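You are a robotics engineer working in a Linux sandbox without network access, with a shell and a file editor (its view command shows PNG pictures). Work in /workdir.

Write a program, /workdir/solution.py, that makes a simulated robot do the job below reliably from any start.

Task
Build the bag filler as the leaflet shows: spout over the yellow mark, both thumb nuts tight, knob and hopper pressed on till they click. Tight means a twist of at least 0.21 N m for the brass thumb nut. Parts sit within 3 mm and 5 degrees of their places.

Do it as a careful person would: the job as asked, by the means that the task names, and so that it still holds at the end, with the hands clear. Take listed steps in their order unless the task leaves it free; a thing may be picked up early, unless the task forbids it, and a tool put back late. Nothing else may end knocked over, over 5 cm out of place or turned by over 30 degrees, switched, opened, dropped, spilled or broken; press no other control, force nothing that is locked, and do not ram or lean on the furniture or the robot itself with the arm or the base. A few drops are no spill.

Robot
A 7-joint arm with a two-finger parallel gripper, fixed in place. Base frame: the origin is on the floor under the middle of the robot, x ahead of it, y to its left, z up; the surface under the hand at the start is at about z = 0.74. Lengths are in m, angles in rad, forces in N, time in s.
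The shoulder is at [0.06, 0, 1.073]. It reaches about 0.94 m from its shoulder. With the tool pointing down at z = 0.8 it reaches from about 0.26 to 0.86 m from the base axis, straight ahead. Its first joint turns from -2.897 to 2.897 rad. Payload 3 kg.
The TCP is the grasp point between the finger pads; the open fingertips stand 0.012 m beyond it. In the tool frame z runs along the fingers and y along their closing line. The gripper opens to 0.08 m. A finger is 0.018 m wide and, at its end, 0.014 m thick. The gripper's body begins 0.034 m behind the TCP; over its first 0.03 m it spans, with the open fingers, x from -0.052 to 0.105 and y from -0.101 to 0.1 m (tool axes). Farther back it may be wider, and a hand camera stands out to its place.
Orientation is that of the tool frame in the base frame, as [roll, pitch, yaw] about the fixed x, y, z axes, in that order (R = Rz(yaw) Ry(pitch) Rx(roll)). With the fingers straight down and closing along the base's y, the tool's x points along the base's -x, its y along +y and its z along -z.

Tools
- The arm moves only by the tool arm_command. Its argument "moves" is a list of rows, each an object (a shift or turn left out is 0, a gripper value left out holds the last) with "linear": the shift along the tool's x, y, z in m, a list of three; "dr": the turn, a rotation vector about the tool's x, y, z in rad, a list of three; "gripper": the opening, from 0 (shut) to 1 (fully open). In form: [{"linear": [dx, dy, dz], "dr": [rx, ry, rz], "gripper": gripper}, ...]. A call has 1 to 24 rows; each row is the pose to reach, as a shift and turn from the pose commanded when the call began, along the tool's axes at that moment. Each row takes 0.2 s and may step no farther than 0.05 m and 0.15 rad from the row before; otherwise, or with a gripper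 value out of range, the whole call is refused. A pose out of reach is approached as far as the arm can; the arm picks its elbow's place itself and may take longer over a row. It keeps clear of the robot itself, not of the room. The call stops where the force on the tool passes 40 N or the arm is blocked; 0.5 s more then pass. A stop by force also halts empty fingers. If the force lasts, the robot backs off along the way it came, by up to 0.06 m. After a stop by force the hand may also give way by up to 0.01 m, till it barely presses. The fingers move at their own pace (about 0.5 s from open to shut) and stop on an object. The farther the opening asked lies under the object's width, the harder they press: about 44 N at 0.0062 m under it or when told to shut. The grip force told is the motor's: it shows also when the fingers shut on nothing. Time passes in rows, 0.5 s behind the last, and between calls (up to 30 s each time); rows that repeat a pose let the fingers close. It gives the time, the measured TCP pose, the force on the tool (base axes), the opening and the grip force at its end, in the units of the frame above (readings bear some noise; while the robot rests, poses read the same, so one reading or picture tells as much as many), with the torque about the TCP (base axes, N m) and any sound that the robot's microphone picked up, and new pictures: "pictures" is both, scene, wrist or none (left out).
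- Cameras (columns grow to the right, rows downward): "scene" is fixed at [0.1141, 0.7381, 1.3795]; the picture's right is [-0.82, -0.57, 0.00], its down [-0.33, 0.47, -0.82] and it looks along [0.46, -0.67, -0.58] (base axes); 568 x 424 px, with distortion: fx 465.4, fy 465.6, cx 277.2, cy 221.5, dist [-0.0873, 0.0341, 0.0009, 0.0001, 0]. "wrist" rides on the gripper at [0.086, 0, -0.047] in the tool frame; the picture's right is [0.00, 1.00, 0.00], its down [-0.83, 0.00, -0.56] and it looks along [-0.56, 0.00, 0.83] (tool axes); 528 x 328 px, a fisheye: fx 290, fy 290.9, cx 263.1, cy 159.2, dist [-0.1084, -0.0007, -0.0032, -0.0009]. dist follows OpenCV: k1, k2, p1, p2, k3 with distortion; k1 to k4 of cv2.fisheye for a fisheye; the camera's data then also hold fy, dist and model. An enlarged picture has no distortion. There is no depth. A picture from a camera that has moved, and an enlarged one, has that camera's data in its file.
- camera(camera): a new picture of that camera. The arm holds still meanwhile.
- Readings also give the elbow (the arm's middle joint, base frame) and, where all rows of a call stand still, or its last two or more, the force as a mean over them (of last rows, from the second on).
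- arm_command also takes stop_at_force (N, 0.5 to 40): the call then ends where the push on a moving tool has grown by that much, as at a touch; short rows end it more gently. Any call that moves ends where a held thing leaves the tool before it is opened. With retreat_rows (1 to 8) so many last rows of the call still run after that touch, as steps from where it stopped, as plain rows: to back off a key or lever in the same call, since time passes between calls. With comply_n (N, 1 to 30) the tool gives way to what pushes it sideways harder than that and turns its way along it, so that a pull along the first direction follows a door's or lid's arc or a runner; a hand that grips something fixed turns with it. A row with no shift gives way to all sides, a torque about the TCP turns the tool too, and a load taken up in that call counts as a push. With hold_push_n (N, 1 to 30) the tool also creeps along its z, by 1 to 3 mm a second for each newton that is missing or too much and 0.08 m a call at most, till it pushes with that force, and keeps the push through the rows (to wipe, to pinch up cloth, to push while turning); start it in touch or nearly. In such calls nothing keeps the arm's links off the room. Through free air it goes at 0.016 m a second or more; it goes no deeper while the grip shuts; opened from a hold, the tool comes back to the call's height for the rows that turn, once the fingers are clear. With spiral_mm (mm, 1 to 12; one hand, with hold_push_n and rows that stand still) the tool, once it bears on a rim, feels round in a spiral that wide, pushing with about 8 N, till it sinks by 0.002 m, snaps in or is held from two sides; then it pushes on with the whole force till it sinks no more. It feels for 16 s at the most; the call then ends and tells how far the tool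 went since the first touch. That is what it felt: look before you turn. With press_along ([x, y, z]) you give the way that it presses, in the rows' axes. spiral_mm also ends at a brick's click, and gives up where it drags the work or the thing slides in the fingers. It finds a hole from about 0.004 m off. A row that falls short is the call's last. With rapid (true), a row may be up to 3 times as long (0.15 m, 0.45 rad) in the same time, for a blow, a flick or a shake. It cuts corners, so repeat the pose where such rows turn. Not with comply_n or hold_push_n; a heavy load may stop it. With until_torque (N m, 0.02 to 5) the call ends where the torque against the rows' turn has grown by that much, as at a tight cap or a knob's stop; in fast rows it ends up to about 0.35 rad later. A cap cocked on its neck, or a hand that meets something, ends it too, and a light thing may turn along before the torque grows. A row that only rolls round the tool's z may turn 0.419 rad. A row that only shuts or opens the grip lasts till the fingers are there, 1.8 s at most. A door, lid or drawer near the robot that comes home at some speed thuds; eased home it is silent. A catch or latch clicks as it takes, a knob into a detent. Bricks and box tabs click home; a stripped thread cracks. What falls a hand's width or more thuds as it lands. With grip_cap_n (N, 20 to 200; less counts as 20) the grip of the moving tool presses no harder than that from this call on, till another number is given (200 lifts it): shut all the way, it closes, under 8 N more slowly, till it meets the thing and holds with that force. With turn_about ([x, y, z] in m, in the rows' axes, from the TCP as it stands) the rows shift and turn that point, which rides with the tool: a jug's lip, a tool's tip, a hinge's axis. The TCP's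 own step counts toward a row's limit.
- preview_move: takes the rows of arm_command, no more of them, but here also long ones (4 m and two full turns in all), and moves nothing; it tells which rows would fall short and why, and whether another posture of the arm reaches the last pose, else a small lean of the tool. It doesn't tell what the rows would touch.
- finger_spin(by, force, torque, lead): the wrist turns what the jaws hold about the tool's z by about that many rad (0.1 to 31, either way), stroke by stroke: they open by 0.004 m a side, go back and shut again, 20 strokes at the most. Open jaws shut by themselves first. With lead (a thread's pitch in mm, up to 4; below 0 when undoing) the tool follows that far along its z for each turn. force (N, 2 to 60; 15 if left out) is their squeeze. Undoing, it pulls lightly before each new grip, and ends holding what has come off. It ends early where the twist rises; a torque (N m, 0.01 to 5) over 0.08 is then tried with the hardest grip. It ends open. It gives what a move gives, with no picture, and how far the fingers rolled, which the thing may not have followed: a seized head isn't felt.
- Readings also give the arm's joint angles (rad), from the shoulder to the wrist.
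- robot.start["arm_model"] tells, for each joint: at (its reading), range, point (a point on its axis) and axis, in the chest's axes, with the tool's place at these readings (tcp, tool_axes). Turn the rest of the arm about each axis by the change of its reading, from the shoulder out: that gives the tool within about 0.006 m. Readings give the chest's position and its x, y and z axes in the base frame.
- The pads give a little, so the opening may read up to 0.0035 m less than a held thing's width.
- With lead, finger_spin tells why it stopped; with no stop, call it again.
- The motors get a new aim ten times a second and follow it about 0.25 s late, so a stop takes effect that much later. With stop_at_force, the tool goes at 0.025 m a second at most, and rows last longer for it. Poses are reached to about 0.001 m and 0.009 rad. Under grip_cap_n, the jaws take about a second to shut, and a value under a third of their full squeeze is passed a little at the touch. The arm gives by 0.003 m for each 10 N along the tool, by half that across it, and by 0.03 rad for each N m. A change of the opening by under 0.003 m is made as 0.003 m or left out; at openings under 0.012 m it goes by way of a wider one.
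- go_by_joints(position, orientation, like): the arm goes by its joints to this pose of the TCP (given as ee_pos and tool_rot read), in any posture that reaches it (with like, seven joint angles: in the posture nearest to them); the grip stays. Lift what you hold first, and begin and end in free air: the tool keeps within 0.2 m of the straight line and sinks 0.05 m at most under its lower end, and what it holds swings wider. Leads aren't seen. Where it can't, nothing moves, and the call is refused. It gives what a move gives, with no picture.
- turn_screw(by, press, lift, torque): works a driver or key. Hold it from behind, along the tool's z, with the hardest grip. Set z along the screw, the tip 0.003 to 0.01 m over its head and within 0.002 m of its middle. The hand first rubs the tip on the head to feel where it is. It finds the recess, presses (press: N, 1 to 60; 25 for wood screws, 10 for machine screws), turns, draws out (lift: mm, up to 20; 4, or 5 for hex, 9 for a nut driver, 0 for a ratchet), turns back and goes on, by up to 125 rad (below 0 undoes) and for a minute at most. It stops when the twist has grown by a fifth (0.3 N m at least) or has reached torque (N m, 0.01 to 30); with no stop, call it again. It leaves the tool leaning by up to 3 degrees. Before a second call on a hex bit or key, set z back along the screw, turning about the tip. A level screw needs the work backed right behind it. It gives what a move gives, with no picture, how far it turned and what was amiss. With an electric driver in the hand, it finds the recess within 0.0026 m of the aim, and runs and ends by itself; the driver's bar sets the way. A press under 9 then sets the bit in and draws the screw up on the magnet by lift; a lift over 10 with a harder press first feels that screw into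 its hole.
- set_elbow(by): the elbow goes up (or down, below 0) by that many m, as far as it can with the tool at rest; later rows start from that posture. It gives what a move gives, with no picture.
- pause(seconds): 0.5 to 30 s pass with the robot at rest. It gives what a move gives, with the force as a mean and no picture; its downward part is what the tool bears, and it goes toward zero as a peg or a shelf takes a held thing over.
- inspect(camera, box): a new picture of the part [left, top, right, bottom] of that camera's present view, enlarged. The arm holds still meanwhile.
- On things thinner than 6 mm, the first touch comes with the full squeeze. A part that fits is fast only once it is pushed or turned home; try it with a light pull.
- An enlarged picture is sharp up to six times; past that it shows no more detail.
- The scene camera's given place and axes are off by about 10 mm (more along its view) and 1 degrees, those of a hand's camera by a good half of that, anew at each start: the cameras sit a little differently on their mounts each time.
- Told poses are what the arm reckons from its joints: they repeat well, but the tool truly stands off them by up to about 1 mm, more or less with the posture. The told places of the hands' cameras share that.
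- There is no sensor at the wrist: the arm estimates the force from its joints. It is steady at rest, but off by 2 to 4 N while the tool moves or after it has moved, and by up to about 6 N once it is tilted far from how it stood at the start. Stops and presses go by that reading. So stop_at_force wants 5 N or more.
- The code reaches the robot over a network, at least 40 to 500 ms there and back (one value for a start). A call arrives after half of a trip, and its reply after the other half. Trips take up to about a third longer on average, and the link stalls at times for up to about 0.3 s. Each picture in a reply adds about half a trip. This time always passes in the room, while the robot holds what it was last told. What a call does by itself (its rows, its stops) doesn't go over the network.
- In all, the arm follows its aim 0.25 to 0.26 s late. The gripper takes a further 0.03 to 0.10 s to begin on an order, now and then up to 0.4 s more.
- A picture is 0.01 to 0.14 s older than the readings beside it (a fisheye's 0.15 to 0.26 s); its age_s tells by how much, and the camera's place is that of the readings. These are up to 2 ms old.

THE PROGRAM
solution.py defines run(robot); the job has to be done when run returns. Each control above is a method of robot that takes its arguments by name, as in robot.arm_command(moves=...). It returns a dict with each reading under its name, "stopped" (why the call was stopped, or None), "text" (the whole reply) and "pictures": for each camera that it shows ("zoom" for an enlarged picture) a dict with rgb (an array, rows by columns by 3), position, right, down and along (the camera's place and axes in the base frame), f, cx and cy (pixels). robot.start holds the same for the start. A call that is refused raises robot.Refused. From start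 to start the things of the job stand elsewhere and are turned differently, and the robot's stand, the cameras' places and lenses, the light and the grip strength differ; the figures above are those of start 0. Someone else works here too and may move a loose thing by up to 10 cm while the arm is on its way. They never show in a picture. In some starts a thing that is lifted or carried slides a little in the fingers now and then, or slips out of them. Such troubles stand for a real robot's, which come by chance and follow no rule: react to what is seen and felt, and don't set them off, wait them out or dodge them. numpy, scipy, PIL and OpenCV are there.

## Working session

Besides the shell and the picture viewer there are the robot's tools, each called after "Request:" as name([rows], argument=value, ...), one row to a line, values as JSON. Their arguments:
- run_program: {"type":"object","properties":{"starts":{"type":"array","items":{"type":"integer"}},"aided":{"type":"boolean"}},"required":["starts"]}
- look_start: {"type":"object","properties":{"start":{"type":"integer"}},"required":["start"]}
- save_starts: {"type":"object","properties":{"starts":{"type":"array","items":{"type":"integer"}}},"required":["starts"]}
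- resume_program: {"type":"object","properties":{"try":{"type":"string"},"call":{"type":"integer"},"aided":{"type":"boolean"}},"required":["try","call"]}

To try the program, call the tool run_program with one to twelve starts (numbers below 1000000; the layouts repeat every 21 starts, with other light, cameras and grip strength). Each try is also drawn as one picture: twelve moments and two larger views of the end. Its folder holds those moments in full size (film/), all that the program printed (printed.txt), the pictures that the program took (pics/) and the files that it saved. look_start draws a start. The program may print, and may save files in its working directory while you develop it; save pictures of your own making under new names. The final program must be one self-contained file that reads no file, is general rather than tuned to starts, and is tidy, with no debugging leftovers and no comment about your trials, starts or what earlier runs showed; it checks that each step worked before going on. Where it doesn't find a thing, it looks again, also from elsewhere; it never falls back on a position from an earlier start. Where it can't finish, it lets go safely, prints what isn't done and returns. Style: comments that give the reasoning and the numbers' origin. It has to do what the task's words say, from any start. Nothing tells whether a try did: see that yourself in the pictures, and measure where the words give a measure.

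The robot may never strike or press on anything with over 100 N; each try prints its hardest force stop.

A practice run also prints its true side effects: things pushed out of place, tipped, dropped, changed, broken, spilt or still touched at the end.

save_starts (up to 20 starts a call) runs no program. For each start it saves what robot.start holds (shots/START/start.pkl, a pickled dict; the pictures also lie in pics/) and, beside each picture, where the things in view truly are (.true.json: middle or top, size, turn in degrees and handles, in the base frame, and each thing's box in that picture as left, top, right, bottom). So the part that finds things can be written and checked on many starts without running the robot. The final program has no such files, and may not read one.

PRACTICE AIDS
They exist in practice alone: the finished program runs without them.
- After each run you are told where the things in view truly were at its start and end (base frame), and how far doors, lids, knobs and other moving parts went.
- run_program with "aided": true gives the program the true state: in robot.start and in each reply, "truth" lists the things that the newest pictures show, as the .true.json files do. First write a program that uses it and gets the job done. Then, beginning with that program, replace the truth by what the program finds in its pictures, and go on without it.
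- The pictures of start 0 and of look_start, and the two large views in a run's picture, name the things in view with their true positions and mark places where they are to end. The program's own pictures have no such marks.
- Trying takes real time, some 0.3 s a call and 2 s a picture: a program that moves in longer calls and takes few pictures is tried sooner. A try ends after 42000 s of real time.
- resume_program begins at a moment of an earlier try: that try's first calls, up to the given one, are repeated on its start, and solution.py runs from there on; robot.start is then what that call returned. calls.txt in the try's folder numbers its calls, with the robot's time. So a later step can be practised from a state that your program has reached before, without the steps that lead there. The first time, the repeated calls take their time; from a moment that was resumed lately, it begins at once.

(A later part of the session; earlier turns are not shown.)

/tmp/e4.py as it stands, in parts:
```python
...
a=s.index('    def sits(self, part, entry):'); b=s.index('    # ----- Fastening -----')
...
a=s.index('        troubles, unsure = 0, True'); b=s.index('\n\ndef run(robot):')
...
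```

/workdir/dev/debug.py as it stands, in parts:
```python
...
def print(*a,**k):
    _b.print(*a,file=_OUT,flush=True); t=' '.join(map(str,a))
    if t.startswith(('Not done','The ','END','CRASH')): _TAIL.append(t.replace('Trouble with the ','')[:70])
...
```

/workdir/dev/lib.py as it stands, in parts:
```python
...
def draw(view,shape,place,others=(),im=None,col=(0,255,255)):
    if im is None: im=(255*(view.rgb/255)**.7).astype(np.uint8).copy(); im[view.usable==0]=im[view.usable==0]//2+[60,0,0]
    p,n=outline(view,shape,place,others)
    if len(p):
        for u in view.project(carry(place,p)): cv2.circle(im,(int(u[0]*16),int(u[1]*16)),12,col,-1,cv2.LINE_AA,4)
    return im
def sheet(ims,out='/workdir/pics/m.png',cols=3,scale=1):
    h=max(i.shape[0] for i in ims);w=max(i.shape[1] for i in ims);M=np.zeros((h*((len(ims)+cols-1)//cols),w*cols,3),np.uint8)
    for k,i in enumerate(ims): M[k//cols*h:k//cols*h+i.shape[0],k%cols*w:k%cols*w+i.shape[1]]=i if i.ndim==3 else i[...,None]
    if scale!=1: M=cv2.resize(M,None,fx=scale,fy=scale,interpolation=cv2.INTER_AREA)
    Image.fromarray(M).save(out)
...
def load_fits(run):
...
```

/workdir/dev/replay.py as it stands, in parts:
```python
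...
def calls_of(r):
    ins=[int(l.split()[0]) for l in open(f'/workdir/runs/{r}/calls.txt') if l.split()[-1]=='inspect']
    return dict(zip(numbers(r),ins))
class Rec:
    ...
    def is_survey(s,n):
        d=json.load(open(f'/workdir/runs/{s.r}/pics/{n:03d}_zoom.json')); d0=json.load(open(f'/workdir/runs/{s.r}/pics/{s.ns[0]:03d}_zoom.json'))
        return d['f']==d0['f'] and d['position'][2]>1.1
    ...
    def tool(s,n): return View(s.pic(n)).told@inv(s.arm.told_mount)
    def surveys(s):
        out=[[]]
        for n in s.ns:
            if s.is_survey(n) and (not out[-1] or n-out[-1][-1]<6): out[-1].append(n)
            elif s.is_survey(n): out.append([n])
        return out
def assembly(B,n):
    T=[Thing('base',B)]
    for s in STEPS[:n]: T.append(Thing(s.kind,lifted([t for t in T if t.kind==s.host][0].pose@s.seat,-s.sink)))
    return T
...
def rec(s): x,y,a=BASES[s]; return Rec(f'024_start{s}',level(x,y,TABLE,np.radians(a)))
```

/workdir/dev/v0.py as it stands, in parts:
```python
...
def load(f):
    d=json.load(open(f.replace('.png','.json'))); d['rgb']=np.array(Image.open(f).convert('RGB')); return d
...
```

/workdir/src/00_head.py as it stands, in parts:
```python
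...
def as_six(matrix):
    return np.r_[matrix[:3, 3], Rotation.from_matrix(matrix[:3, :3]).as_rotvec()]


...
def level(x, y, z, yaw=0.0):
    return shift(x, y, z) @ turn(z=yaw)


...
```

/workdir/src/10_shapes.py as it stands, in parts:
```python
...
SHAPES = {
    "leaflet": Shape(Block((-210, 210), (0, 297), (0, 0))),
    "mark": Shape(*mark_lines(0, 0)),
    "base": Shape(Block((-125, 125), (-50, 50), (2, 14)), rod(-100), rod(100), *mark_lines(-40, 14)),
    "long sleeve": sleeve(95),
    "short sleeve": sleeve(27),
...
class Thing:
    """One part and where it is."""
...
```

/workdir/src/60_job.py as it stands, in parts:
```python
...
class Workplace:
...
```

```bash
cd /workdir; cat dev/probe_head.py; cat build.py; for s in 129 130 135; do wc -l runs/024_start$s/calls.txt; done; sed -n 905,915p runs/024_start129/calls.txt; tail -3 runs/024_start129/calls.txt; cat > /tmp/t7.py <<'EOF'
exec(open('/workdir/dev/replay.py').read())
for s in (130,135):
    r=rec(s); print(s,[(x[0],x[-1],len(x)) for x in r.surveys()]); c=calls_of(r.r); print([(n,c[n]) for n in r.ns if not r.is_survey(n) and 200<n<520])
EOF
python3 /tmp/t7.py
```

```text
import numpy as np
from scipy.spatial.transform import Rotation
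np.set_printoptions(precision=4,suppress=True,linewidth=200)
def tell(robot,tag,r,names=('base','top plate','slide','spout','bed')):
    print(tag,'pos',r.get('ee_pos'),'rot',r.get('tool_rot'),'F',r.get('force'),'w',r.get('width'),'stop',r.get('stopped'),'t',r.get('clock'))
    c=robot.camera(camera='scene')
    for t in c.get('truth',[]) if not isinstance(c.get('truth'),dict) else c['truth'].get('things',c['truth'].get('scene',[])):
        if any(n in t['name'] for n in names): print('    ',t['name'],t['centre'],'yaw',t.get('yaw'),'tilt',t.get('tilt'))
    return c
def up(robot,r,h,n,**k):
    R=Rotation.from_euler('xyz',r['tool_rot']).as_matrix()
    return robot.arm_command(moves=[{'linear':(R.T@[0,0,h*(i+1)/n]).tolist()} for i in range(n)],**k)
"""python3 build.py            -> final, lines marked '# DEV' dropped
   python3 build.py extras...  -> dev build"""
import glob,sys
files=sorted(glob.glob('/workdir/src/*.py'))
def source(dev): return '\n'.join(''.join(l for l in open(f) if dev or not l.rstrip().endswith('# DEV')).rstrip('\n')+'\n' for f in files)
if __name__=='__main__':
    s=source(len(sys.argv)>1)
    for extra in sys.argv[1:]: s+='\n\n'+open(extra).read()
    open('/workdir/solution.py','w').write(s); compile(s,'solution.py','exec')
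997 runs/024_start129/calls.txt
1197 runs/024_start130/calls.txt
877 runs/024_start135/calls.txt
905 2071.9 s inspect
906 2074.4 s arm_command
907 2074.5 s inspect
908 2077.1 s arm_command
909 2077.2 s inspect
910 2079.7 s arm_command
911 2079.8 s inspect
912 2082.4 s arm_command
913 2082.5 s inspect
914 2085.0 s arm_command
915 2085.1 s inspect
995 2262.2 s arm_command
996 2262.3 s inspect
997 2293.6 s arm_command
130 [(5, 23, 9), (52, 64, 6), (210, 257, 22), (389, 435, 22), (473, 512, 20), (518, 563, 22), (604, 647, 22), (802, 840, 20), (890, 932, 22), (946, 988, 22), (1001, 1039, 20), (1050, 1094, 22), (1105, 1147, 22), (1160, 1198, 20), (1211, 1253, 22)]
[(201, 173), (261, 228), (265, 232), (272, 239), (276, 242), (287, 253), (290, 255), (294, 259), (300, 265), (304, 269), (307, 271), (318, 282), (322, 285), (329, 292), (333, 296), (340, 302), (343, 305), (350, 312), (353, 315), (364, 325), (366, 327), (369, 330), (376, 337), (382, 342), (384, 344), (439, 396), (442, 399), (449, 406), (452, 409), (466, 422), (468, 424)]
135 [(5, 25, 9), (55, 68, 6), (178, 213, 17), (233, 269, 17), (418, 447, 15), (491, 524, 17), (568, 601, 17), (647, 675, 15), (722, 754, 17), (800, 832, 17), (875, 904, 15)]
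[(217, 182), (221, 186), (273, 234), (276, 237), (281, 242), (284, 245), (295, 255), (297, 257), (302, 261), (309, 268), (312, 271), (324, 282), (326, 284), (330, 288), (338, 295), (341, 298), (352, 309), (356, 312), (363, 319), (367, 323), (375, 330), (379, 334), (386, 341), (390, 345), (396, 350), (398, 352), (403, 357), (405, 359), (449, 401), (452, 404), (460, 411), (463, 414), (468, 419), (470, 421), (475, 426), (477, 428)]
```

```bash
cd /workdir; for r in 025_start130 026_start130 027_start135; do echo == $r; head -c 1500 runs/$r/printed.txt; wc -l runs/$r/calls.txt; tail -22 runs/$r/solution.py | head -30 | cut -c1-160 | tail -12; done; NOSURVEY=1 python3 dev/contact.py 024_start130 190 472 8 200
```

```text
== 025_start130
clock: 823.3
ee_pos: [0.573, 0.2167, 0.9443]
tool_rot: [3.087, -0.608, -1.509]
force: [-2.2, -5.9, -8.3]
ft_torque: [0.2, 0.8, 0.15]
width: 0.052
gripper_force: 38.7
joint angles: [0.478, 0.372, 0.084, 1.902, -0.548, 1.29, -0.782]
elbow: [0.227, 0.094, 1.337]
joints allow a turn about the tool's z of: [2.967, -2.967]
chest position: [0.0003, -0.0001, 1.073]
chest axes: [[1.0, 0.0, -0.0002], [0.0, 1.0, 0.0001], [0.0002, -0.0001, 1.0]]
start pos [0.573, 0.2167, 0.9443] rot [3.087, -0.608, -1.509] F [-2.2, -5.9, -8.3] w 0.052 stop None t 823.3
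     filler base [0.574, 0.156, 0.827] yaw -90.0 tilt 0
     white slide bed [0.573, 0.156, 0.857] yaw -90.0 tilt 0
     steel spout [0.573, 0.196, 0.838] yaw -58.0 tilt 0
     green portion slide [0.557, 0.156, 0.875] yaw -90.0 tilt 0
     grey top plate [0.573, 0.155, 0.923] yaw 90.0 tilt 167
     red slide knob [0.74, -0.183, 0.756] yaw 180.0 tilt 0
open pos [0.573, 0.2168, 0.9429] rot [3.081, -0.607, -1.499] F [-2.7, -2.0, 0.6] w 0.059 stop None t 825.6
     filler base [0.575, 0.156, 0.827] yaw -90.0 tilt 0
     white slide bed [0.574, 0.156, 0.857] yaw -90.0 tilt 0
     steel spout [0.574, 0.196, 0.837] yaw -58.0 tilt 0
     green portion slide [0.557, 0.156, 0.875] yaw -90.0 tilt 0
     grey top plate [0.574, 0.155, 0.906] yaw 91.0 tilt 172
     red slide knob [0.74, -0.183, 0.756] yaw 180.0 tilt 0
up pos [0.573, 0.2198, 0.9797] rot [3.115, -0.605, -1.529] F [-1.9, -1.3, -0.5] w 0.059 stop None t 827.0
     filler base [0.575, 0.156429 runs/025_start130/calls.txt
    c=robot.camera(camera='scene')
    for t in c.get('truth',[]) if not isinstance(c.get('truth'),dict) else c['truth'].get('things',c['truth'].get('scene',[])):
        if any(n in t['name'] for n in names): print('    ',t['name'],t['centre'],'yaw',t.get('yaw'),'tilt',t.get('tilt'))
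    return c
def up(robot,r,h,n,**k):
    R=Rotation.from_euler('xyz',r['tool_rot']).as_matrix()
    return robot.arm_command(moves=[{'linear':(R.T@[0,0,h*(i+1)/n]).tolist()} for i in range(n)],**k)
def run(robot):
    r=robot.start; print(r['text'][:900]); tell(robot,'start',r)
    robot.inspect(camera='scene',box=[220,70,380,230]); robot.camera(camera='wrist')
    r=robot.arm_command(moves=[{'gripper':.059/.08}]*2); tell(robot,'open',r); robot.inspect(camera='scene',box=[220,70,380,230]); robot.camera(camera='wrist')
    r=up(robot,r,.03,3); tell(robot,'up',r); robot.inspect(camera='scene',box=[220,70,380,230]); robot.camera(camera='wrist')
== 026_start130
t_torque: [0.15, 0.22, -0.01]
width: 0.052
gripper_force: 39.1
joint angles: [0.478, 0.424, 0.077, 1.93, -0.571, 1.192, -0.679]
elbow: [0.2389, 0.1, 1.3272]
joints allow a turn about the tool's z of: [2.793, -3.142]
the tool went since the first touch: [-0.0004, 0.0004, -0.0078]
chest position: [0.0002, 0.0, 1.073]
chest axes: [[1.0, 0.0, -0.0001], [0.0, 1.0, 0.0], [0.0001, 0.0, 1.0]]
stopped in row 3: it sank and bears again, or is held from two sides; the commanded pose is now the measured one
spiral pos [0.5742, 0.2194, 0.9053] rot [-3.131, -0.59, -1.586] F [-0.7, -0.3, -0.8] w 0.052 stop stopped in row 3: it sank and bears again, or is held from two sides; the commanded pose is now the measured one t 834.7
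     filler base [0.575, 0.156, 0.827] yaw -90.0 tilt 0
     green portion slide [0.557, 0.156, 0.875] yaw -90.0 tilt 0
     grey top plate [0.574, 0.156, 0.896] yaw 90.0 tilt 169
424 runs/026_start130/calls.txt
    print(tag,'pos',r.get('ee_pos'),'rot',r.get('tool_rot'),'F',r.get('force'),'w',r.get('width'),'stop',r.get('stopped'),'t',r.get('clock'))
    c=robot.camera(camera='scene')
    for t in c.get('truth',[]) if not isinstance(c.get('truth'),dict) else c['truth'].get('things',c['truth'].get('scene',[])):
        if any(n in t['name'] for n in names): print('    ',t['name'],t['centre'],'yaw',t.get('yaw'),'tilt',t.get('tilt'))
    return c
def up(robot,r,h,n,**k):
    R=Rotation.from_euler('xyz',r['tool_rot']).as_matrix()
    return robot.arm_command(moves=[{'linear':(R.T@[0,0,h*(i+1)/n]).tolist()} for i in range(n)],**k)
def run(robot):
    r=robot.start; robot.camera(camera='wrist'); robot.inspect(camera='scene',box=[220,70,380,230])
    R=Rotation.from_euler('xyz',r['tool_rot']).as_matrix()
    r=robot.arm_command(moves=[{}]*3,hold_push_n=8,spiral_mm=4,press_along=(R.T@[0,0,-1]).tolist()); print(r['text'][-500:]); tell(robot,'spiral',r,('base','top
== 027_start135
start pos [0.5898, -0.0305, 0.7695] rot [2.864, 0.18, -3.138] F [-1.2, 2.6, 3.9] w 0.0457 stop None t 762.5
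     filler base [0.638, 0.148, 0.827] yaw -87.0 tilt 0
     short sleeve [0.633, 0.249, 0.872] yaw 29.0 tilt 0
     short sleeve [0.643, 0.049, 0.873] yaw -157.0 tilt 0
     white slide bed [0.639, 0.148, 0.857] yaw -87.0 tilt 0
     steel spout [0.637, 0.189, 0.838] yaw 130.0 tilt 1
up30 pos [0.5895, -0.0305, 0.7972] rot [2.862, 0.175, -3.138] F [0.0, 1.3, -4.3] w 0.0456 stop None t 765.7
     filler base [0.638, 0.148, 0.827] yaw -87.0 tilt 0
     short sleeve [0.633, 0.249, 0.872] yaw 29.0 tilt 0
     short sleeve [0.643, 0.049, 0.873] yaw -157.0 tilt 0
     white slide bed [0.639, 0.148, 0.857] yaw -87.0 tilt 0
     steel spout [0.637, 0.189, 0.838] yaw 130.0 tilt 1
up190 pos [0.5891, -0.0302, 0.9575] rot [2.862, 0.178, -3.14] F [0.2, 1.5, -3.7] w 0.0439 stop None t 768.5
     filler base [0.638, 0.148, 0.827] yaw -87.0 tilt 0
     short sleeve [0.633, 0.249, 0.872] yaw 29.0 tilt 0
     short sleeve [0.643, 0.049, 0.873] yaw -157.0 tilt 0
     white slide bed [0.639, 0.148, 0.857] yaw -87.0 tilt 0
     steel spout [0.637, 0.189, 0.838] yaw 130.0 tilt 1
327 runs/027_start135/calls.txt
    c=robot.camera(camera='scene')
    for t in c.get('truth',[]) if not isinstance(c.get('truth'),dict) else c['truth'].get('things',c['truth'].get('scene',[])):
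        if any(n in t['name'] for n in names): print('    ',t['name'],t['centre'],'yaw',t.get('yaw'),'tilt',t.get('tilt'))
    return c
def up(robot,r,h,n,**k):
    R=Rotation.from_euler('xyz',r['tool_rot']).as_matrix()
    return robot.arm_command(moves=[{'linear':(R.T@[0,0,h*(i+1)/n]).tolist()} for i in range(n)],**k)
def run(robot):
    N=('base','spout','bed','short')
    r=robot.start; tell(robot,'start',r,N); robot.inspect(camera='scene',box=[230,120,400,290])
    r=up(robot,r,.03,4,stop_at_force=25); tell(robot,'up30',r,N); robot.inspect(camera='scene',box=[230,120,400,290])
    r=up(robot,r,.16,4); tell(robot,'up190',r,N); robot.inspect(camera='scene',box=[230,120,400,290])
33
```

View /workdir/pics/m.png

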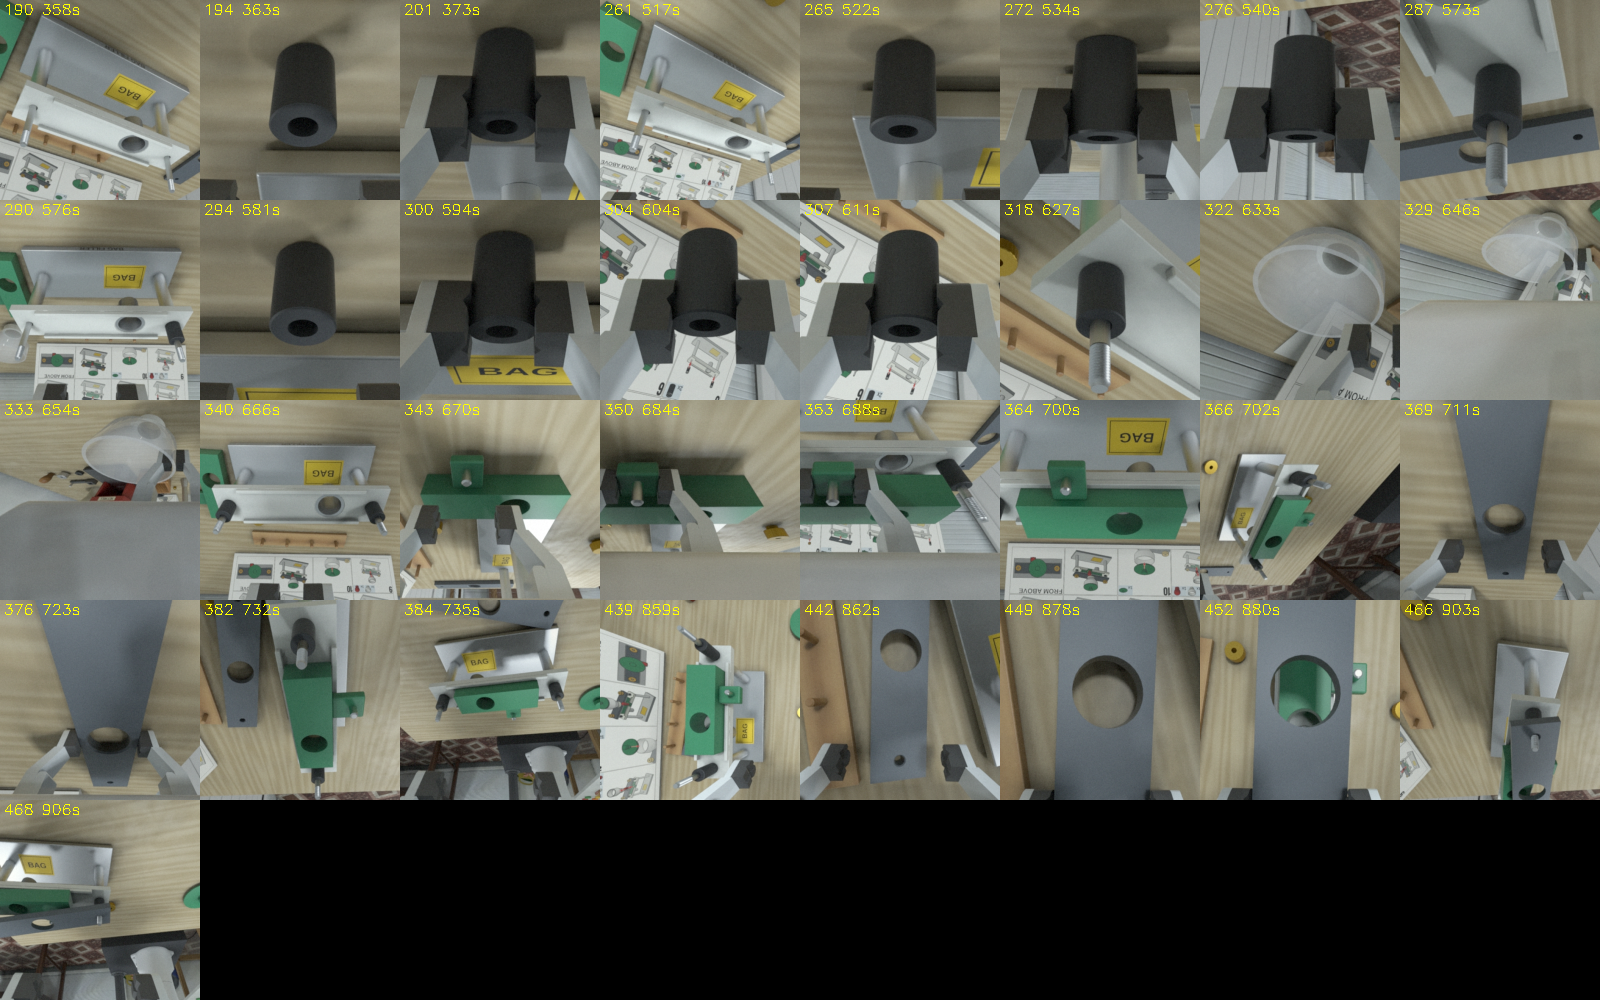

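```bash
cd /workdir; cat > /tmp/t8.py <<'EOF'
exec(open('/workdir/dev/replay.py').read())
cases=[]
for s,pic,n in ((129,767,10),(130,389,7),(135,418,6)):
    r=rec(s); c=calls_of(r.r)[pic]-1; L={int(l.split()[0]):l.split() for l in open(f'/workdir/runs/{r.r}/calls.txt')}; a=r.arm
    print(s,c,L[c],r.base[:3,3],as_six(a.mount_error)*1e3)
    st=dict(loose=[],built=[(t.kind,t.pose) for t in assembly(r.base,n)],boards=[],clutter=np.zeros((0,3)),bare=np.zeros((0,2)),aim=r.tool(pic),mount_error=a.mount_error,told_mount=a.told_mount,surveys=2,
      lens=dict(rgb=np.zeros(a.lens.rgb.shape,np.uint8),f=a.lens.focal[0],fy=a.lens.focal[1],cx=a.lens.centre[0],cy=a.lens.centre[1],model='fisheye',dist=a.lens.dist,position=[0,0,0],right=[1,0,0],down=[0,1,0],along=[0,0,1]))
    pickle.dump({c:st},open(f'/workdir/runs/{r.r}/states.pkl','wb')); cases.append((r.r,c,float(L[c][1])))
open('/workdir/dev/resume_multi.py','w').write(f'''CASES={cases}
_run2=run; _init2=Workplace.__init__
def _i2(self,r):
    _init2(self,r); self.lost=Thing('lid',level(*CASE_AT,0.8))
def run(robot):
    global RESUME,CASE_AT
    RESUME=min(CASES,key=lambda c:abs(c[2]-robot.start['clock']))[:2]
    CASE_AT=_pk.load(open(f'/workdir/runs/{{RESUME[0]}}/states.pkl','rb'))[RESUME[1]]['built'][0][1][:2,3]
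    Workplace.__init__=_i2
    _run2(robot)
''')
EOF
python3 /tmp/t8.py; cat dev/resume_multi.py | head -1; python3 build.py dev/debug.py dev/resume_multi.py
```

```text
129 710 ['710', '1607.3', 's', 'arm_command'] [ 0.5106 -0.1565  0.74  ] [ 0.8207 -2.7127 -1.2833 -5.5458 -1.0752 -1.8897]
130 348 ['348', '683.8', 's', 'arm_command'] [0.5746 0.1543 0.74  ] [ 4.1736 -0.7292 -3.6445 -4.0426  4.3442 -8.3719]
135 370 ['370', '881.3', 's', 'arm_command'] [0.639  0.1489 0.74  ] [-7.6238  3.0984 -5.0393  1.819   4.3847  0.8457]
CASES=[('024_start129', 710, 1607.3), ('024_start130', 348, 683.8), ('024_start135', 370, 881.3)]
```

Request:
resume_program(try="024_start135", call=370, aided=true)

```text
start 135: the program ran to its end; ended at 2232 s after 536 calls; force stops 0; side effects: none; picture: runs/029_start135/film.png
truly, at the start (base frame, m): filler base middle [0.638, 0.148, 0.827], turned -87.0 degrees; long sleeve middle [0.81, 0.245, 0.795], turned 90.0 degrees; short sleeve middle [0.753, 0.267, 0.753], turned 146.0 degrees; long sleeve middle [0.81, 0.065, 0.795], turned 90.0 degrees; short sleeve middle [0.732, 0.045, 0.753], turned -54.0 degrees; white slide bed middle [0.69, 0.35, 0.748], turned 0.0 degrees; steel spout middle [0.79, -0.001, 0.76], turned -171.0 degrees; green portion slide middle [0.645, -0.047, 0.756], turned 0.0 degrees; grey top plate middle [0.617, 0.466, 0.745], turned 17.0 degrees; green hopper lid middle [0.529, -0.231, 0.756], turned -55.0 degrees; brass thumb nut middle [0.466, 0.098, 0.748], turned -45.0 degrees; brass thumb nut middle [0.531, -0.009, 0.748], turned 91.0 degrees; red slide knob middle [0.727, 0.177, 0.756], turned 27.0 degrees; hopper middle [0.778, -0.099, 0.779], turned -178.0 degrees
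truly, at the end (base frame, m): filler base middle [0.638, 0.148, 0.827], turned -88.0 degrees; long sleeve middle [0.635, 0.248, 0.801], turned 83.0 degrees; short sleeve middle [0.635, 0.248, 0.872], turned -34.0 degrees; long sleeve middle [0.642, 0.048, 0.801], turned 101.0 degrees; short sleeve middle [0.642, 0.048, 0.873], turned 157.0 degrees; white slide bed middle [0.639, 0.148, 0.857], turned -88.0 degrees; steel spout middle [0.638, 0.184, 0.867], turned 161.0 degrees; green portion slide middle [0.365, 0.256, 0.756], turned -139.0 degrees; grey top plate middle [0.617, 0.466, 0.745], turned 17.0 degrees; green hopper lid middle [0.529, -0.231, 0.756], turned -55.0 degrees; brass thumb nut middle [0.466, 0.098, 0.748], turned -45.0 degrees; brass thumb nut middle [0.531, -0.009, 0.748], turned 91.0 degrees; red slide knob middle [0.727, 0.177, 0.756], turned 27.0 degrees; hopper middle [0.778, -0.099, 0.779], turned -178.0 degrees
Not done: spout, slide, top plate, nut, nut, knob, hopper, lid. | END real 4400
```

Request:
resume_program(try="024_start129", call=710, aided=true)

```text
start 129: the program ran to its end; ended at 2899 s after 622 calls; force stops 0; side effects: none; picture: runs/030_start129/film.png
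truly, at the start (base frame, m): filler base middle [0.511, -0.156, 0.827], turned 145.0 degrees; long sleeve middle [0.757, -0.3, 0.795], turned 48.0 degrees; short sleeve middle [0.771, -0.198, 0.753], turned -102.0 degrees; long sleeve middle [0.637, -0.435, 0.795], turned 48.0 degrees; short sleeve middle [0.716, -0.33, 0.761], turned 78.0 degrees; white slide bed middle [0.658, -0.054, 0.748], turned -54.0 degrees; steel spout middle [0.538, -0.339, 0.76], turned 145.0 degrees; green portion slide middle [0.355, -0.396, 0.756], turned -52.0 degrees; grey top plate middle [0.83, -0.057, 0.745], turned -44.0 degrees; green hopper lid middle [0.189, -0.485, 0.756], turned -51.0 degrees; brass thumb nut middle [0.584, -0.388, 0.748], turned 26.0 degrees; brass thumb nut middle [0.653, -0.263, 0.748], turned 130.0 degrees; red slide knob middle [0.31, -0.538, 0.756], turned 146.0 degrees; hopper middle [0.447, -0.534, 0.779], turned 27.0 degrees; grinding cone middle [0.283, -0.643, 0.783], turned -135.0 degrees
truly, at the end (base frame, m): filler base middle [0.511, -0.157, 0.827], turned 145.0 degrees; long sleeve middle [0.593, -0.214, 0.801], turned 58.0 degrees; short sleeve middle [0.429, -0.1, 0.872], turned -110.0 degrees; long sleeve middle [0.429, -0.1, 0.801], turned 55.0 degrees; short sleeve middle [0.593, -0.214, 0.872], turned -56.0 degrees; white slide bed middle [0.511, -0.157, 0.857], turned 145.0 degrees; steel spout middle [0.543, -0.18, 0.838], turned 165.0 degrees; green portion slide middle [0.521, -0.143, 0.875], turned 145.0 degrees; grey top plate middle [0.512, -0.157, 0.891], turned -35.0 degrees; green hopper lid middle [0.189, -0.485, 0.756], turned -51.0 degrees; brass thumb nut middle [0.429, -0.099, 0.904], turned -13.0 degrees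; brass thumb nut middle [0.593, -0.214, 0.904], turned -9.0 degrees; red slide knob middle [0.515, -0.106, 0.893], turned 136.0 degrees; hopper middle [0.447, -0.534, 0.779], turned 27.0 degrees; peg board middle [0.703, -0.371, 0.755], turned -129.0 degrees
Not done: knob, hopper, lid. | END real 10186
```

```bash
cd /workdir; ls runs | tail -4
```

```text
026_start130
027_start135
029_start135
030_start129
```

```bash
cd /workdir; cut -c1-230 runs/029_start135/log.txt | head -70
```

```text
SURVEY call 416 sim 964 cpu 40 real 778 [-7.6 3.1 -5.0 1.8 4.4 0.8] top[617 467 745]r1.6 sli[365 257 756]r1.4 hop[779 -98 779]r1.7 lid[529 -230 756]r1.5 nut[532 -9 748]r1.8 nut[467 99 748]r1.8 kno[727 178 756]r1.7 bas[639 149 828]
   look base [0.5 -0.9 -0.2 0.0 0.0 -10.0] 0.844 #0
   host [0.5 -0.7 -0.0 0.0 0.0 -10.0] #1
   look bed [0.5 0.0 -0.8 -0.0 -0.0 -3.8] 0.852 #2
   host [0.5 0.7 -0.0 0.0 0.0 -3.3] #3
   look spout [-2.4 5.1 -1.2 -0.0 -0.0 0.0] 0.224 #4
   look spout [-1.8 -4.5 0.1 0.0 -0.0 0.0] 0.142 #5
   caught [6.3 -7.6 3.2 -176.1 -157.8 -0.0] 0.229 #6
SPOUT call 425 sim 1015 cpu 47 real 881
Trouble with the spout: no spout is to be seen.
   untwist [156.6 -30.0 -101.2 212.8 -56.7 103.7 111.9] [41.0 -30.0 0.0 212.8 0.0 103.7 82.5] [562.9 218.4 1133.3] [28.6 -9.0 -95.4] #6
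     > 427 go_by_joints hardest press of base, trunk or arm so far: 39 N
   untwisted 1 [22.9 -15.7 22.5 215.2 -21.6 92.9 87.1] #6
SURVEY call 469 sim 1099 cpu 138 real 1159 [-7.6 3.1 -5.0 1.8 4.4 0.8] top[617 467 745]r1.6 sli[365 256 756]r1.4 hop[779 -98 779]r1.7 lid[529 -231 756]r1.8 spo[863 -22 766]L82r1.0 nut[532 -9 748]r1.8 nut[467 98 748]r1.8 kno[728 17
SPOUT call 469 sim 1099 cpu 138 real 1159
Trouble with the spout: there is no way to grip the spout.
SURVEY call 516 sim 1217 cpu 198 real 1497 [-7.6 3.1 -5.0 1.8 4.4 0.8] top[617 467 745]r1.7 sli[365 257 756]r1.4 hop[779 -98 779]r1.7 lid[529 -230 756]r1.7 nut[532 -9 748]r1.8 nut[467 99 748]r1.8 kno[727 178 756]r1.7 bas[639 149 8
   look base [0.0 -1.0 -1.5 0.0 0.0 -1.9] 0.855 #7
   host [0.0 -0.3 -0.0 0.0 0.0 -5.5] #8
   look bed [-0.1 -0.3 -1.2 -0.0 -0.0 0.6] 0.837 #9
   host [0.0 0.8 -0.0 0.0 0.0 1.2] #10
   look spout [-2.8 5.8 -0.6 -0.0 -0.0 -0.0] 0.176 #11
   look spout [-2.2 -6.5 -0.1 0.0 -0.0 0.0] 0.121 #12
   caught [-1.6 -8.2 -0.2 -144.3 51.5 0.0] 0.215 #13
SPOUT call 525 sim 1269 cpu 205 real 1610
Trouble with the spout: no spout is to be seen.
   untwist [217.5 59.9 -189.5 212.9 47.6 100.2 38.7] [40.9 59.9 0.0 212.9 0.0 100.2 82.3] [564.4 218.5 1131.0] [28.0 -8.9 -95.6] #13
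     > 527 go_by_joints hardest press of base, trunk or arm so far: 39 N
   untwisted 1 [49.0 -14.5 -3.0 214.5 -25.7 94.1 90.1] #13
SURVEY call 573 sim 1362 cpu 258 real 1857 [-7.6 3.1 -5.0 1.8 4.4 0.8] top[617 467 745]r1.6 sli[365 257 756]r1.3 hop[779 -98 779]r1.7 lid[529 -231 756]r1.7 nut[532 -9 748]r1.8 nut[466 98 748]r1.7 kno[727 178 756]r1.7 bas[638 149 8
   look base [0.3 -0.1 -0.3 0.0 0.0 -2.4] 0.842 #14
   host [0.3 0.1 -0.0 0.0 0.0 -2.6] #15
   look bed [0.1 -0.6 -0.8 0.0 -0.0 1.1] 0.853 #16
   host [0.1 0.1 -0.0 0.0 0.0 1.8] #17
   look spout [-3.7 6.3 -0.1 0.0 -0.0 0.0] 0.156 #18
   look spout [-3.9 8.1 0.3 0.0 -0.0 0.0] 0.26 #19
   caught [-7.3 6.3 0.6 95.2 133.9 0.0] 0.225 #20
SPOUT call 582 sim 1413 cpu 264 real 1952
Trouble with the spout: no spout is to be seen.
   untwist [72.3 -70.0 -105.6 214.7 -48.3 163.7 48.9] [-59.9 -70.0 0.0 214.7 0.0 163.7 0.0] [404.8 -235.6 1130.7] [-20.0 14.2 -96.9] #20
     > 600 go_by_joints hardest press of base, trunk or arm so far: 39 N
   untwisted 1 [-29.1 -28.8 -27.9 217.6 -6.1 149.1 6.3] #20
SURVEY call 626 sim 1497 cpu 351 real 2213 [-7.6 3.1 -5.0 1.8 4.4 0.8] top[617 467 745]r1.7 sli[365 257 756]r1.4 hop[779 -98 779]r1.7 lid[529 -230 756]r1.8 nut[532 -9 748]r1.8 nut[467 99 748]r1.8 kno[728 178 756]r1.7 bas[639 148 8
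   look base [0.1 -0.4 -0.3 0.0 0.0 -1.5] 0.85 #21
   host [0.0 -0.3 -0.0 0.0 0.0 -2.0] #22
   look bed [-0.1 -0.6 -0.7 0.0 -0.0 1.7] 0.851 #23
   host [-0.1 0.1 -0.0 0.0 0.0 2.2] #24
   look spout [-4.3 -0.3 -0.9 0.0 -0.0 0.0] 0.14 #25
   look spout [-6.0 6.0 -0.4 0.0 -0.0 0.0] 0.203 #26
   caught [-3.5 -8.1 0.1 -155.8 75.5 -0.0] 0.188 #27
SPOUT call 635 sim 1549 cpu 359 real 2313
Trouble with the spout: no spout is to be seen.
   untwist [3.1 -5.1 -108.4 189.9 -3.8 161.1 3.3] [-107.4 -5.1 0.0 189.9 0.0 161.1 0.0] [288.6 -421.4 1129.6] [-16.4 29.5 -94.1] #27
     > 657 go_by_joints hardest press of base, trunk or arm so far: 39 N
   untwisted 1 [-90.9 -2.4 -16.1 189.9 -0.5 161.1 0.3] #27
SURVEY call 683 sim 1640 cpu 441 real 2606 [-7.6 3.1 -5.0 1.8 4.4 0.8] top[617 467 745]r1.6 sli[365 257 756]r1.4 hop[779 -98 779]r1.7 lid[529 -231 756]r1.8 nut[532 -9 748]r1.8 nut[466 98 748]r1.7 kno[727 178 756]r1.8 bas[638 148 8
   look base [0.1 -0.2 -0.3 0.0 0.0 -0.4] 0.856 #28
   host [0.1 -0.1 -0.0 0.0 0.0 -0.7] #29
   look bed [0.1 -0.4 -1.0 0.0 -0.0 0.6] 0.859 #30
   host [0.1 0.6 -0.0 0.0 0.0 1.2] #31
   look spout [-3.5 6.3 -0.1 -0.0 0.0 -0.0] 0.212 #32
   look spout [-5.8 4.8 -0.0 0.0 0.0 0.0] 0.168 #33
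   caught [-7.2 -1.5 0.3 -26.6 143.1 -0.0] 0.233 #34
SPOUT call 692 sim 1691 cpu 448 real 2721
Trouble with the spout: no spout is to be seen.
   untwist [114.1 16.4 -119.2 183.3 15.9 125.1 -169.3] [1.6 16.4 0.0 183.3 0.0 125.1 -158.0] [640.9 9.1 1129.8] [-0.1 -0.2 -100.0] #34
     > 736 go_by_joints hardest press of base, trunk or arm so far: 39 N
   untwisted 1 [8.9 7.0 -7.5 183.1 0.3 124.6 -158.5] #34
SURVEY call 740 sim 1782 cpu 567 real 3055 [-7.6 3.1 -5.0 1.8 4.4 0.8] top[617 467 745]r1.6 sli[365 257 756]r1.4 hop[779 -98 779]r1.7 lid[529 -230 756]r1.7 spo[470 102 765]L164r1.1 nut[532 -9 748]r1.8 kno[727 178 756]r1.7 bas[638 
SPOUT call 740 sim 1782 cpu 567 real 3055
```

```bash
cd /workdir; cut -c1-210 runs/030_start129/log.txt | grep -v untwist | head -110
```

```text
SURVEY call 758 sim 1685 cpu 42 real 6423 [0.8 -2.7 -1.3 -5.5 -1.1 -1.9] hop[446 -535 779]r1.7 lid[189 -485 756]r1.5 kno[577 -147 770]L180r1.4 bas[511 -156 828]r0.0 lon[593 -213 802]r0.0 lon[428 -99 802]r0.0 be
KNOB call 758 sim 1685 cpu 42 real 6423
Trouble with the knob: there is no way to grip the knob.
     > 803 go_by_joints 
SURVEY call 805 sim 1798 cpu 198 real 6876 [0.8 -2.7 -1.3 -5.5 -1.1 -1.9] hop[446 -535 779]r1.8 lid[188 -485 756]r1.7 kno[577 -147 770]L180r1.1 bas[511 -156 828]r0.0 lon[593 -213 802]r0.0 lon[428 -99 802]r0.0 b
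KNOB call 805 sim 1798 cpu 198 real 6876
   rough 65 26.4 4.89 #-1
   hover [-0.4 -0.8 -3.2] 0.797 0.754 180 #0
   way up 0.667 0.507 #1
   grip 25.3 38.5 [2.3 -0.4 -0.2] [0.4 0.4 0.3 -0.3 0.5 -0.6] #2
   first [-0.2 0.2 1.5 -0.0 -0.2 -0.0] 0.723 1.54 #6
Trouble with the knob: the knob lay too awkwardly to be gripped.
     > 869 go_by_joints 
SURVEY call 871 sim 1940 cpu 311 real 7334 [0.8 -2.7 -1.3 -5.5 -1.1 -1.9] hop[446 -534 779]r1.7 lid[189 -485 756]r1.7 kno[575 53 756]L180r1.5 bas[511 -156 828]r0.0 lon[593 -213 802]r0.0 lon[428 -99 802]r0.0 bed
KNOB call 871 sim 1940 cpu 311 real 7334
   aside knob [569.6 103.3] [40.0 -0.0 -22.0] 180 78 40 7.65 #6
   hover [-0.6 -0.3 -2.4] 0.75 0.74 180 #7
   grip 25.7 38.4 [-0.1 -1.9 0.2] [-0.1 -0.7 -0.3 -2.7 1.9 -9.3] #8
   first [-1.2 0.5 1.3 -0.0 -18.3 -0.0] 0.771 2.08 #13
   slide [-0.4 -0.2 0.2 -0.0 0.9 -0.0] 0.735 0.48 #17
   aside knob [569.6 103.3] [-23.0 0.0 45.3] 78 0 10 3.76 #17
   hover [-0.3 0.2 -0.2] 0.665 0.74 78 #18
   grip 25.3 38.3 [0.4 -1.2 2.4] [0.4 -0.5 0.4 1.3 -1.6 4.6] #19
   first [-0.3 -0.6 0.6 0.0 -27.4 0.0] 0.81 1.28 #24
   slide [-0.1 -0.3 -0.1 -0.0 -22.9 -0.0] 0.857 0.815 #29
   plan 0.00332 [-0.0 -0.0] 0 444 [0.0 0.0 23.0] 0 #29
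   look slide [17.6 0.7 -0.3 0.0 -0.0 -2.3] 0.895 #30
   look slide [17.1 1.1 -0.1 0.0 -0.0 -2.9] 0.851 #32
   host [17.0 1.2 -0.0 0.0 -0.0 -3.2] #33
   hover [-4.0 1.1 -9.3] 0.376 0.74 0 #34
   way up 0.0023 0.395 #35
Trouble with the knob: the knob is not where it was seen.
     > 961 go_by_joints 
SURVEY call 963 sim 2142 cpu 409 real 8024 [0.8 -2.7 -1.3 -5.5 -1.1 -1.9] hop[446 -534 779]r1.8 lid[188 -485 756]r1.7 kno[566 98 752]L78r1.7 bas[511 -156 828]r0.0 lon[593 -213 802]r0.0 lon[428 -99 802]r0.0 bed[
KNOB call 963 sim 2142 cpu 409 real 8024
   aside knob [577.4 51.9] [43.0 -0.0 -25.3] 78 0 10 2.75 #35
   hover [0.0 0.8 0.2] 0.678 0.74 78 #36
   grip 25.3 37.5 [0.7 -0.1 1.2] [-0.4 0.4 0.6 1.3 -1.5 -0.8] #37
   first [0.7 0.2 0.4 -0.0 -0.4 0.0] 0.658 0.782 #41
   slide [0.8 0.0 -0.2 0.0 -68.6 -0.0] 0.789 1.74 #46
   plan 0.00309 [-0.0 0.0] 0 444 [0.0 0.0 23.0] 0 #46
   look slide [0.4 -0.6 -0.4 -0.0 -0.0 -0.9] 0.931 #47
   host [0.4 -0.5 -0.0 0.0 -0.0 -1.7] #48
     > 986 go_by_joints 
   hover [3.2 -9.3 -0.2] 0.873 0.74 0 #49
   way up 0.864 0.126 #50
   grip 25.3 38.2 [0.3 0.0 0.1] [0.1 -0.5 0.3 -3.6 -2.0 -3.2] #51
   first [-1.3 0.2 0.4 0.0 5.6 -0.0] 0.897 1.42 #56
   slide [0.1 -0.0 -0.3 0.0 0.1 0.0] 0.769 0.292 #60
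     > 1004 arm_command stopped in row 4: FORCE
   down [0.4 -0.8 -0.2] [-0.3 -1.0 1.5] #60
   look knob [-0.4 -0.7 -2.3 -0.0 -0.0 0.0] 0.885 #61
   check [-0.4 1.1 0.0 -0.0 0.0 0.0] #62
   press [0.5 0.0 -1.0] [-0.8 1.8 12.2] #62
   press [1.0 0.0 -1.3] [-3.5 2.7 21.2] #62
     > 1017 arm_command heard: snap
   press [1.0 0.6 -1.9] [-4.4 3.7 28.2] #62
   centre 17.9 [0.9 0.8] [-0.2 -0.1 -0.0] #64
   drawn 25.7 [1.4 0.1 2.3] [-0.1 0.1 -0.7] #64
Trouble with the knob: the knob is not where it was.
SURVEY call 1076 sim 2360 cpu 449 real 8667 [0.8 -2.7 -1.3 -5.5 -1.1 -1.9] hop[446 -534 779]r1.8 lid[188 -485 756]r1.7 bas[511 -156 828]r0.0 lon[593 -213 802]r0.0 lon[428 -99 802]r0.0 bed[511 -156 857]r0.0 spo[
Trouble with the knob: the knob is not where it was.
SURVEY call 1127 sim 2464 cpu 476 real 8886 [0.8 -2.7 -1.3 -5.5 -1.1 -1.9] hop[446 -534 779]r1.8 lid[188 -485 756]r1.7 bas[511 -156 828]r0.0 lon[593 -213 802]r0.0 lon[428 -99 802]r0.0 bed[511 -156 857]r0.0 spo[
Trouble with the knob: the knob is not where it was.
SURVEY call 1178 sim 2571 cpu 501 real 9113 [0.8 -2.7 -1.3 -5.5 -1.1 -1.9] hop[446 -534 779]r1.7 lid[189 -485 756]r1.7 bas[511 -156 828]r0.0 lon[593 -213 802]r0.0 lon[428 -99 802]r0.0 bed[511 -156 857]r0.0 spo[
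Trouble with the knob: the knob is not where it was.
SURVEY call 1225 sim 2668 cpu 525 real 9380 [0.8 -2.7 -1.3 -5.5 -1.1 -1.9] hop[446 -534 779]r1.8 lid[188 -485 756]r1.7 bas[511 -156 828]r0.0 lon[593 -213 802]r0.0 lon[428 -99 802]r0.0 bed[511 -156 857]r0.0 spo[
Trouble with the knob: the knob is not where it was.
SURVEY call 1276 sim 2771 cpu 545 real 9726 [0.8 -2.7 -1.3 -5.5 -1.1 -1.9] hop[446 -534 779]r1.7 lid[189 -485 756]r1.7 bas[511 -156 828]r0.0 lon[593 -213 802]r0.0 lon[428 -99 802]r0.0 bed[511 -156 857]r0.0 spo[
Trouble with the knob: the knob is not where it was.
     > 1327 go_by_joints 
SURVEY call 1329 sim 2874 cpu 570 real 10108 [0.8 -2.7 -1.3 -5.5 -1.1 -1.9] hop[446 -534 779]r1.8 lid[188 -485 756]r1.7 bas[511 -156 828]r0.0 lon[593 -213 802]r0.0 lon[428 -99 802]r0.0 bed[511 -156 857]r0.0 spo
Trouble with the knob: the knob is not where it was.
Not done: knob, hopper, lid.
END real 10186
```

```bash
cd /workdir; cat > /tmp/t9.py <<'EOF'
exec(open('/workdir/dev/lib.py').read())
L=load_fits('029_start135'); ims=[]
for i in (6,13,20):
    e=L[i]
    for v in e['views']:
        im=draw(v,SHAPES['spout'],level(.638,.184,.867-.01975),e['others']); k=400/max(im.shape); ims.append(cv2.resize(im,None,fx=k,fy=k))
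    print(e['guess'][:3,3],e['found'][:3,3],e['spread'],[(o.kind) for o in e['others']])
sheet(ims,cols=4)
EOF
python3 /tmp/t9.py
```

```text
[0.6373 0.1883 0.8375] [0.6299 0.1817 0.8207] [0.012  0.012  0.024  0.1745 0.1745 0.0698] ['nut', 'nut', 'knob', 'base', 'long sleeve', 'long sleeve', 'bed', 'short sleeve', 'short sleeve']
[0.6376 0.1883 0.8375] [0.6294 0.1896 0.8173] [0.012  0.012  0.024  0.1745 0.1745 0.0698] ['nut', 'nut', 'knob', 'base', 'long sleeve', 'long sleeve', 'bed', 'short sleeve', 'short sleeve']
[0.6377 0.1881 0.8375] [0.6437 0.1957 0.8181] [0.012  0.012  0.024  0.1745 0.1745 0.0698] ['nut', 'nut', 'knob', 'base', 'long sleeve', 'long sleeve', 'bed', 'short sleeve', 'short sleeve']
```

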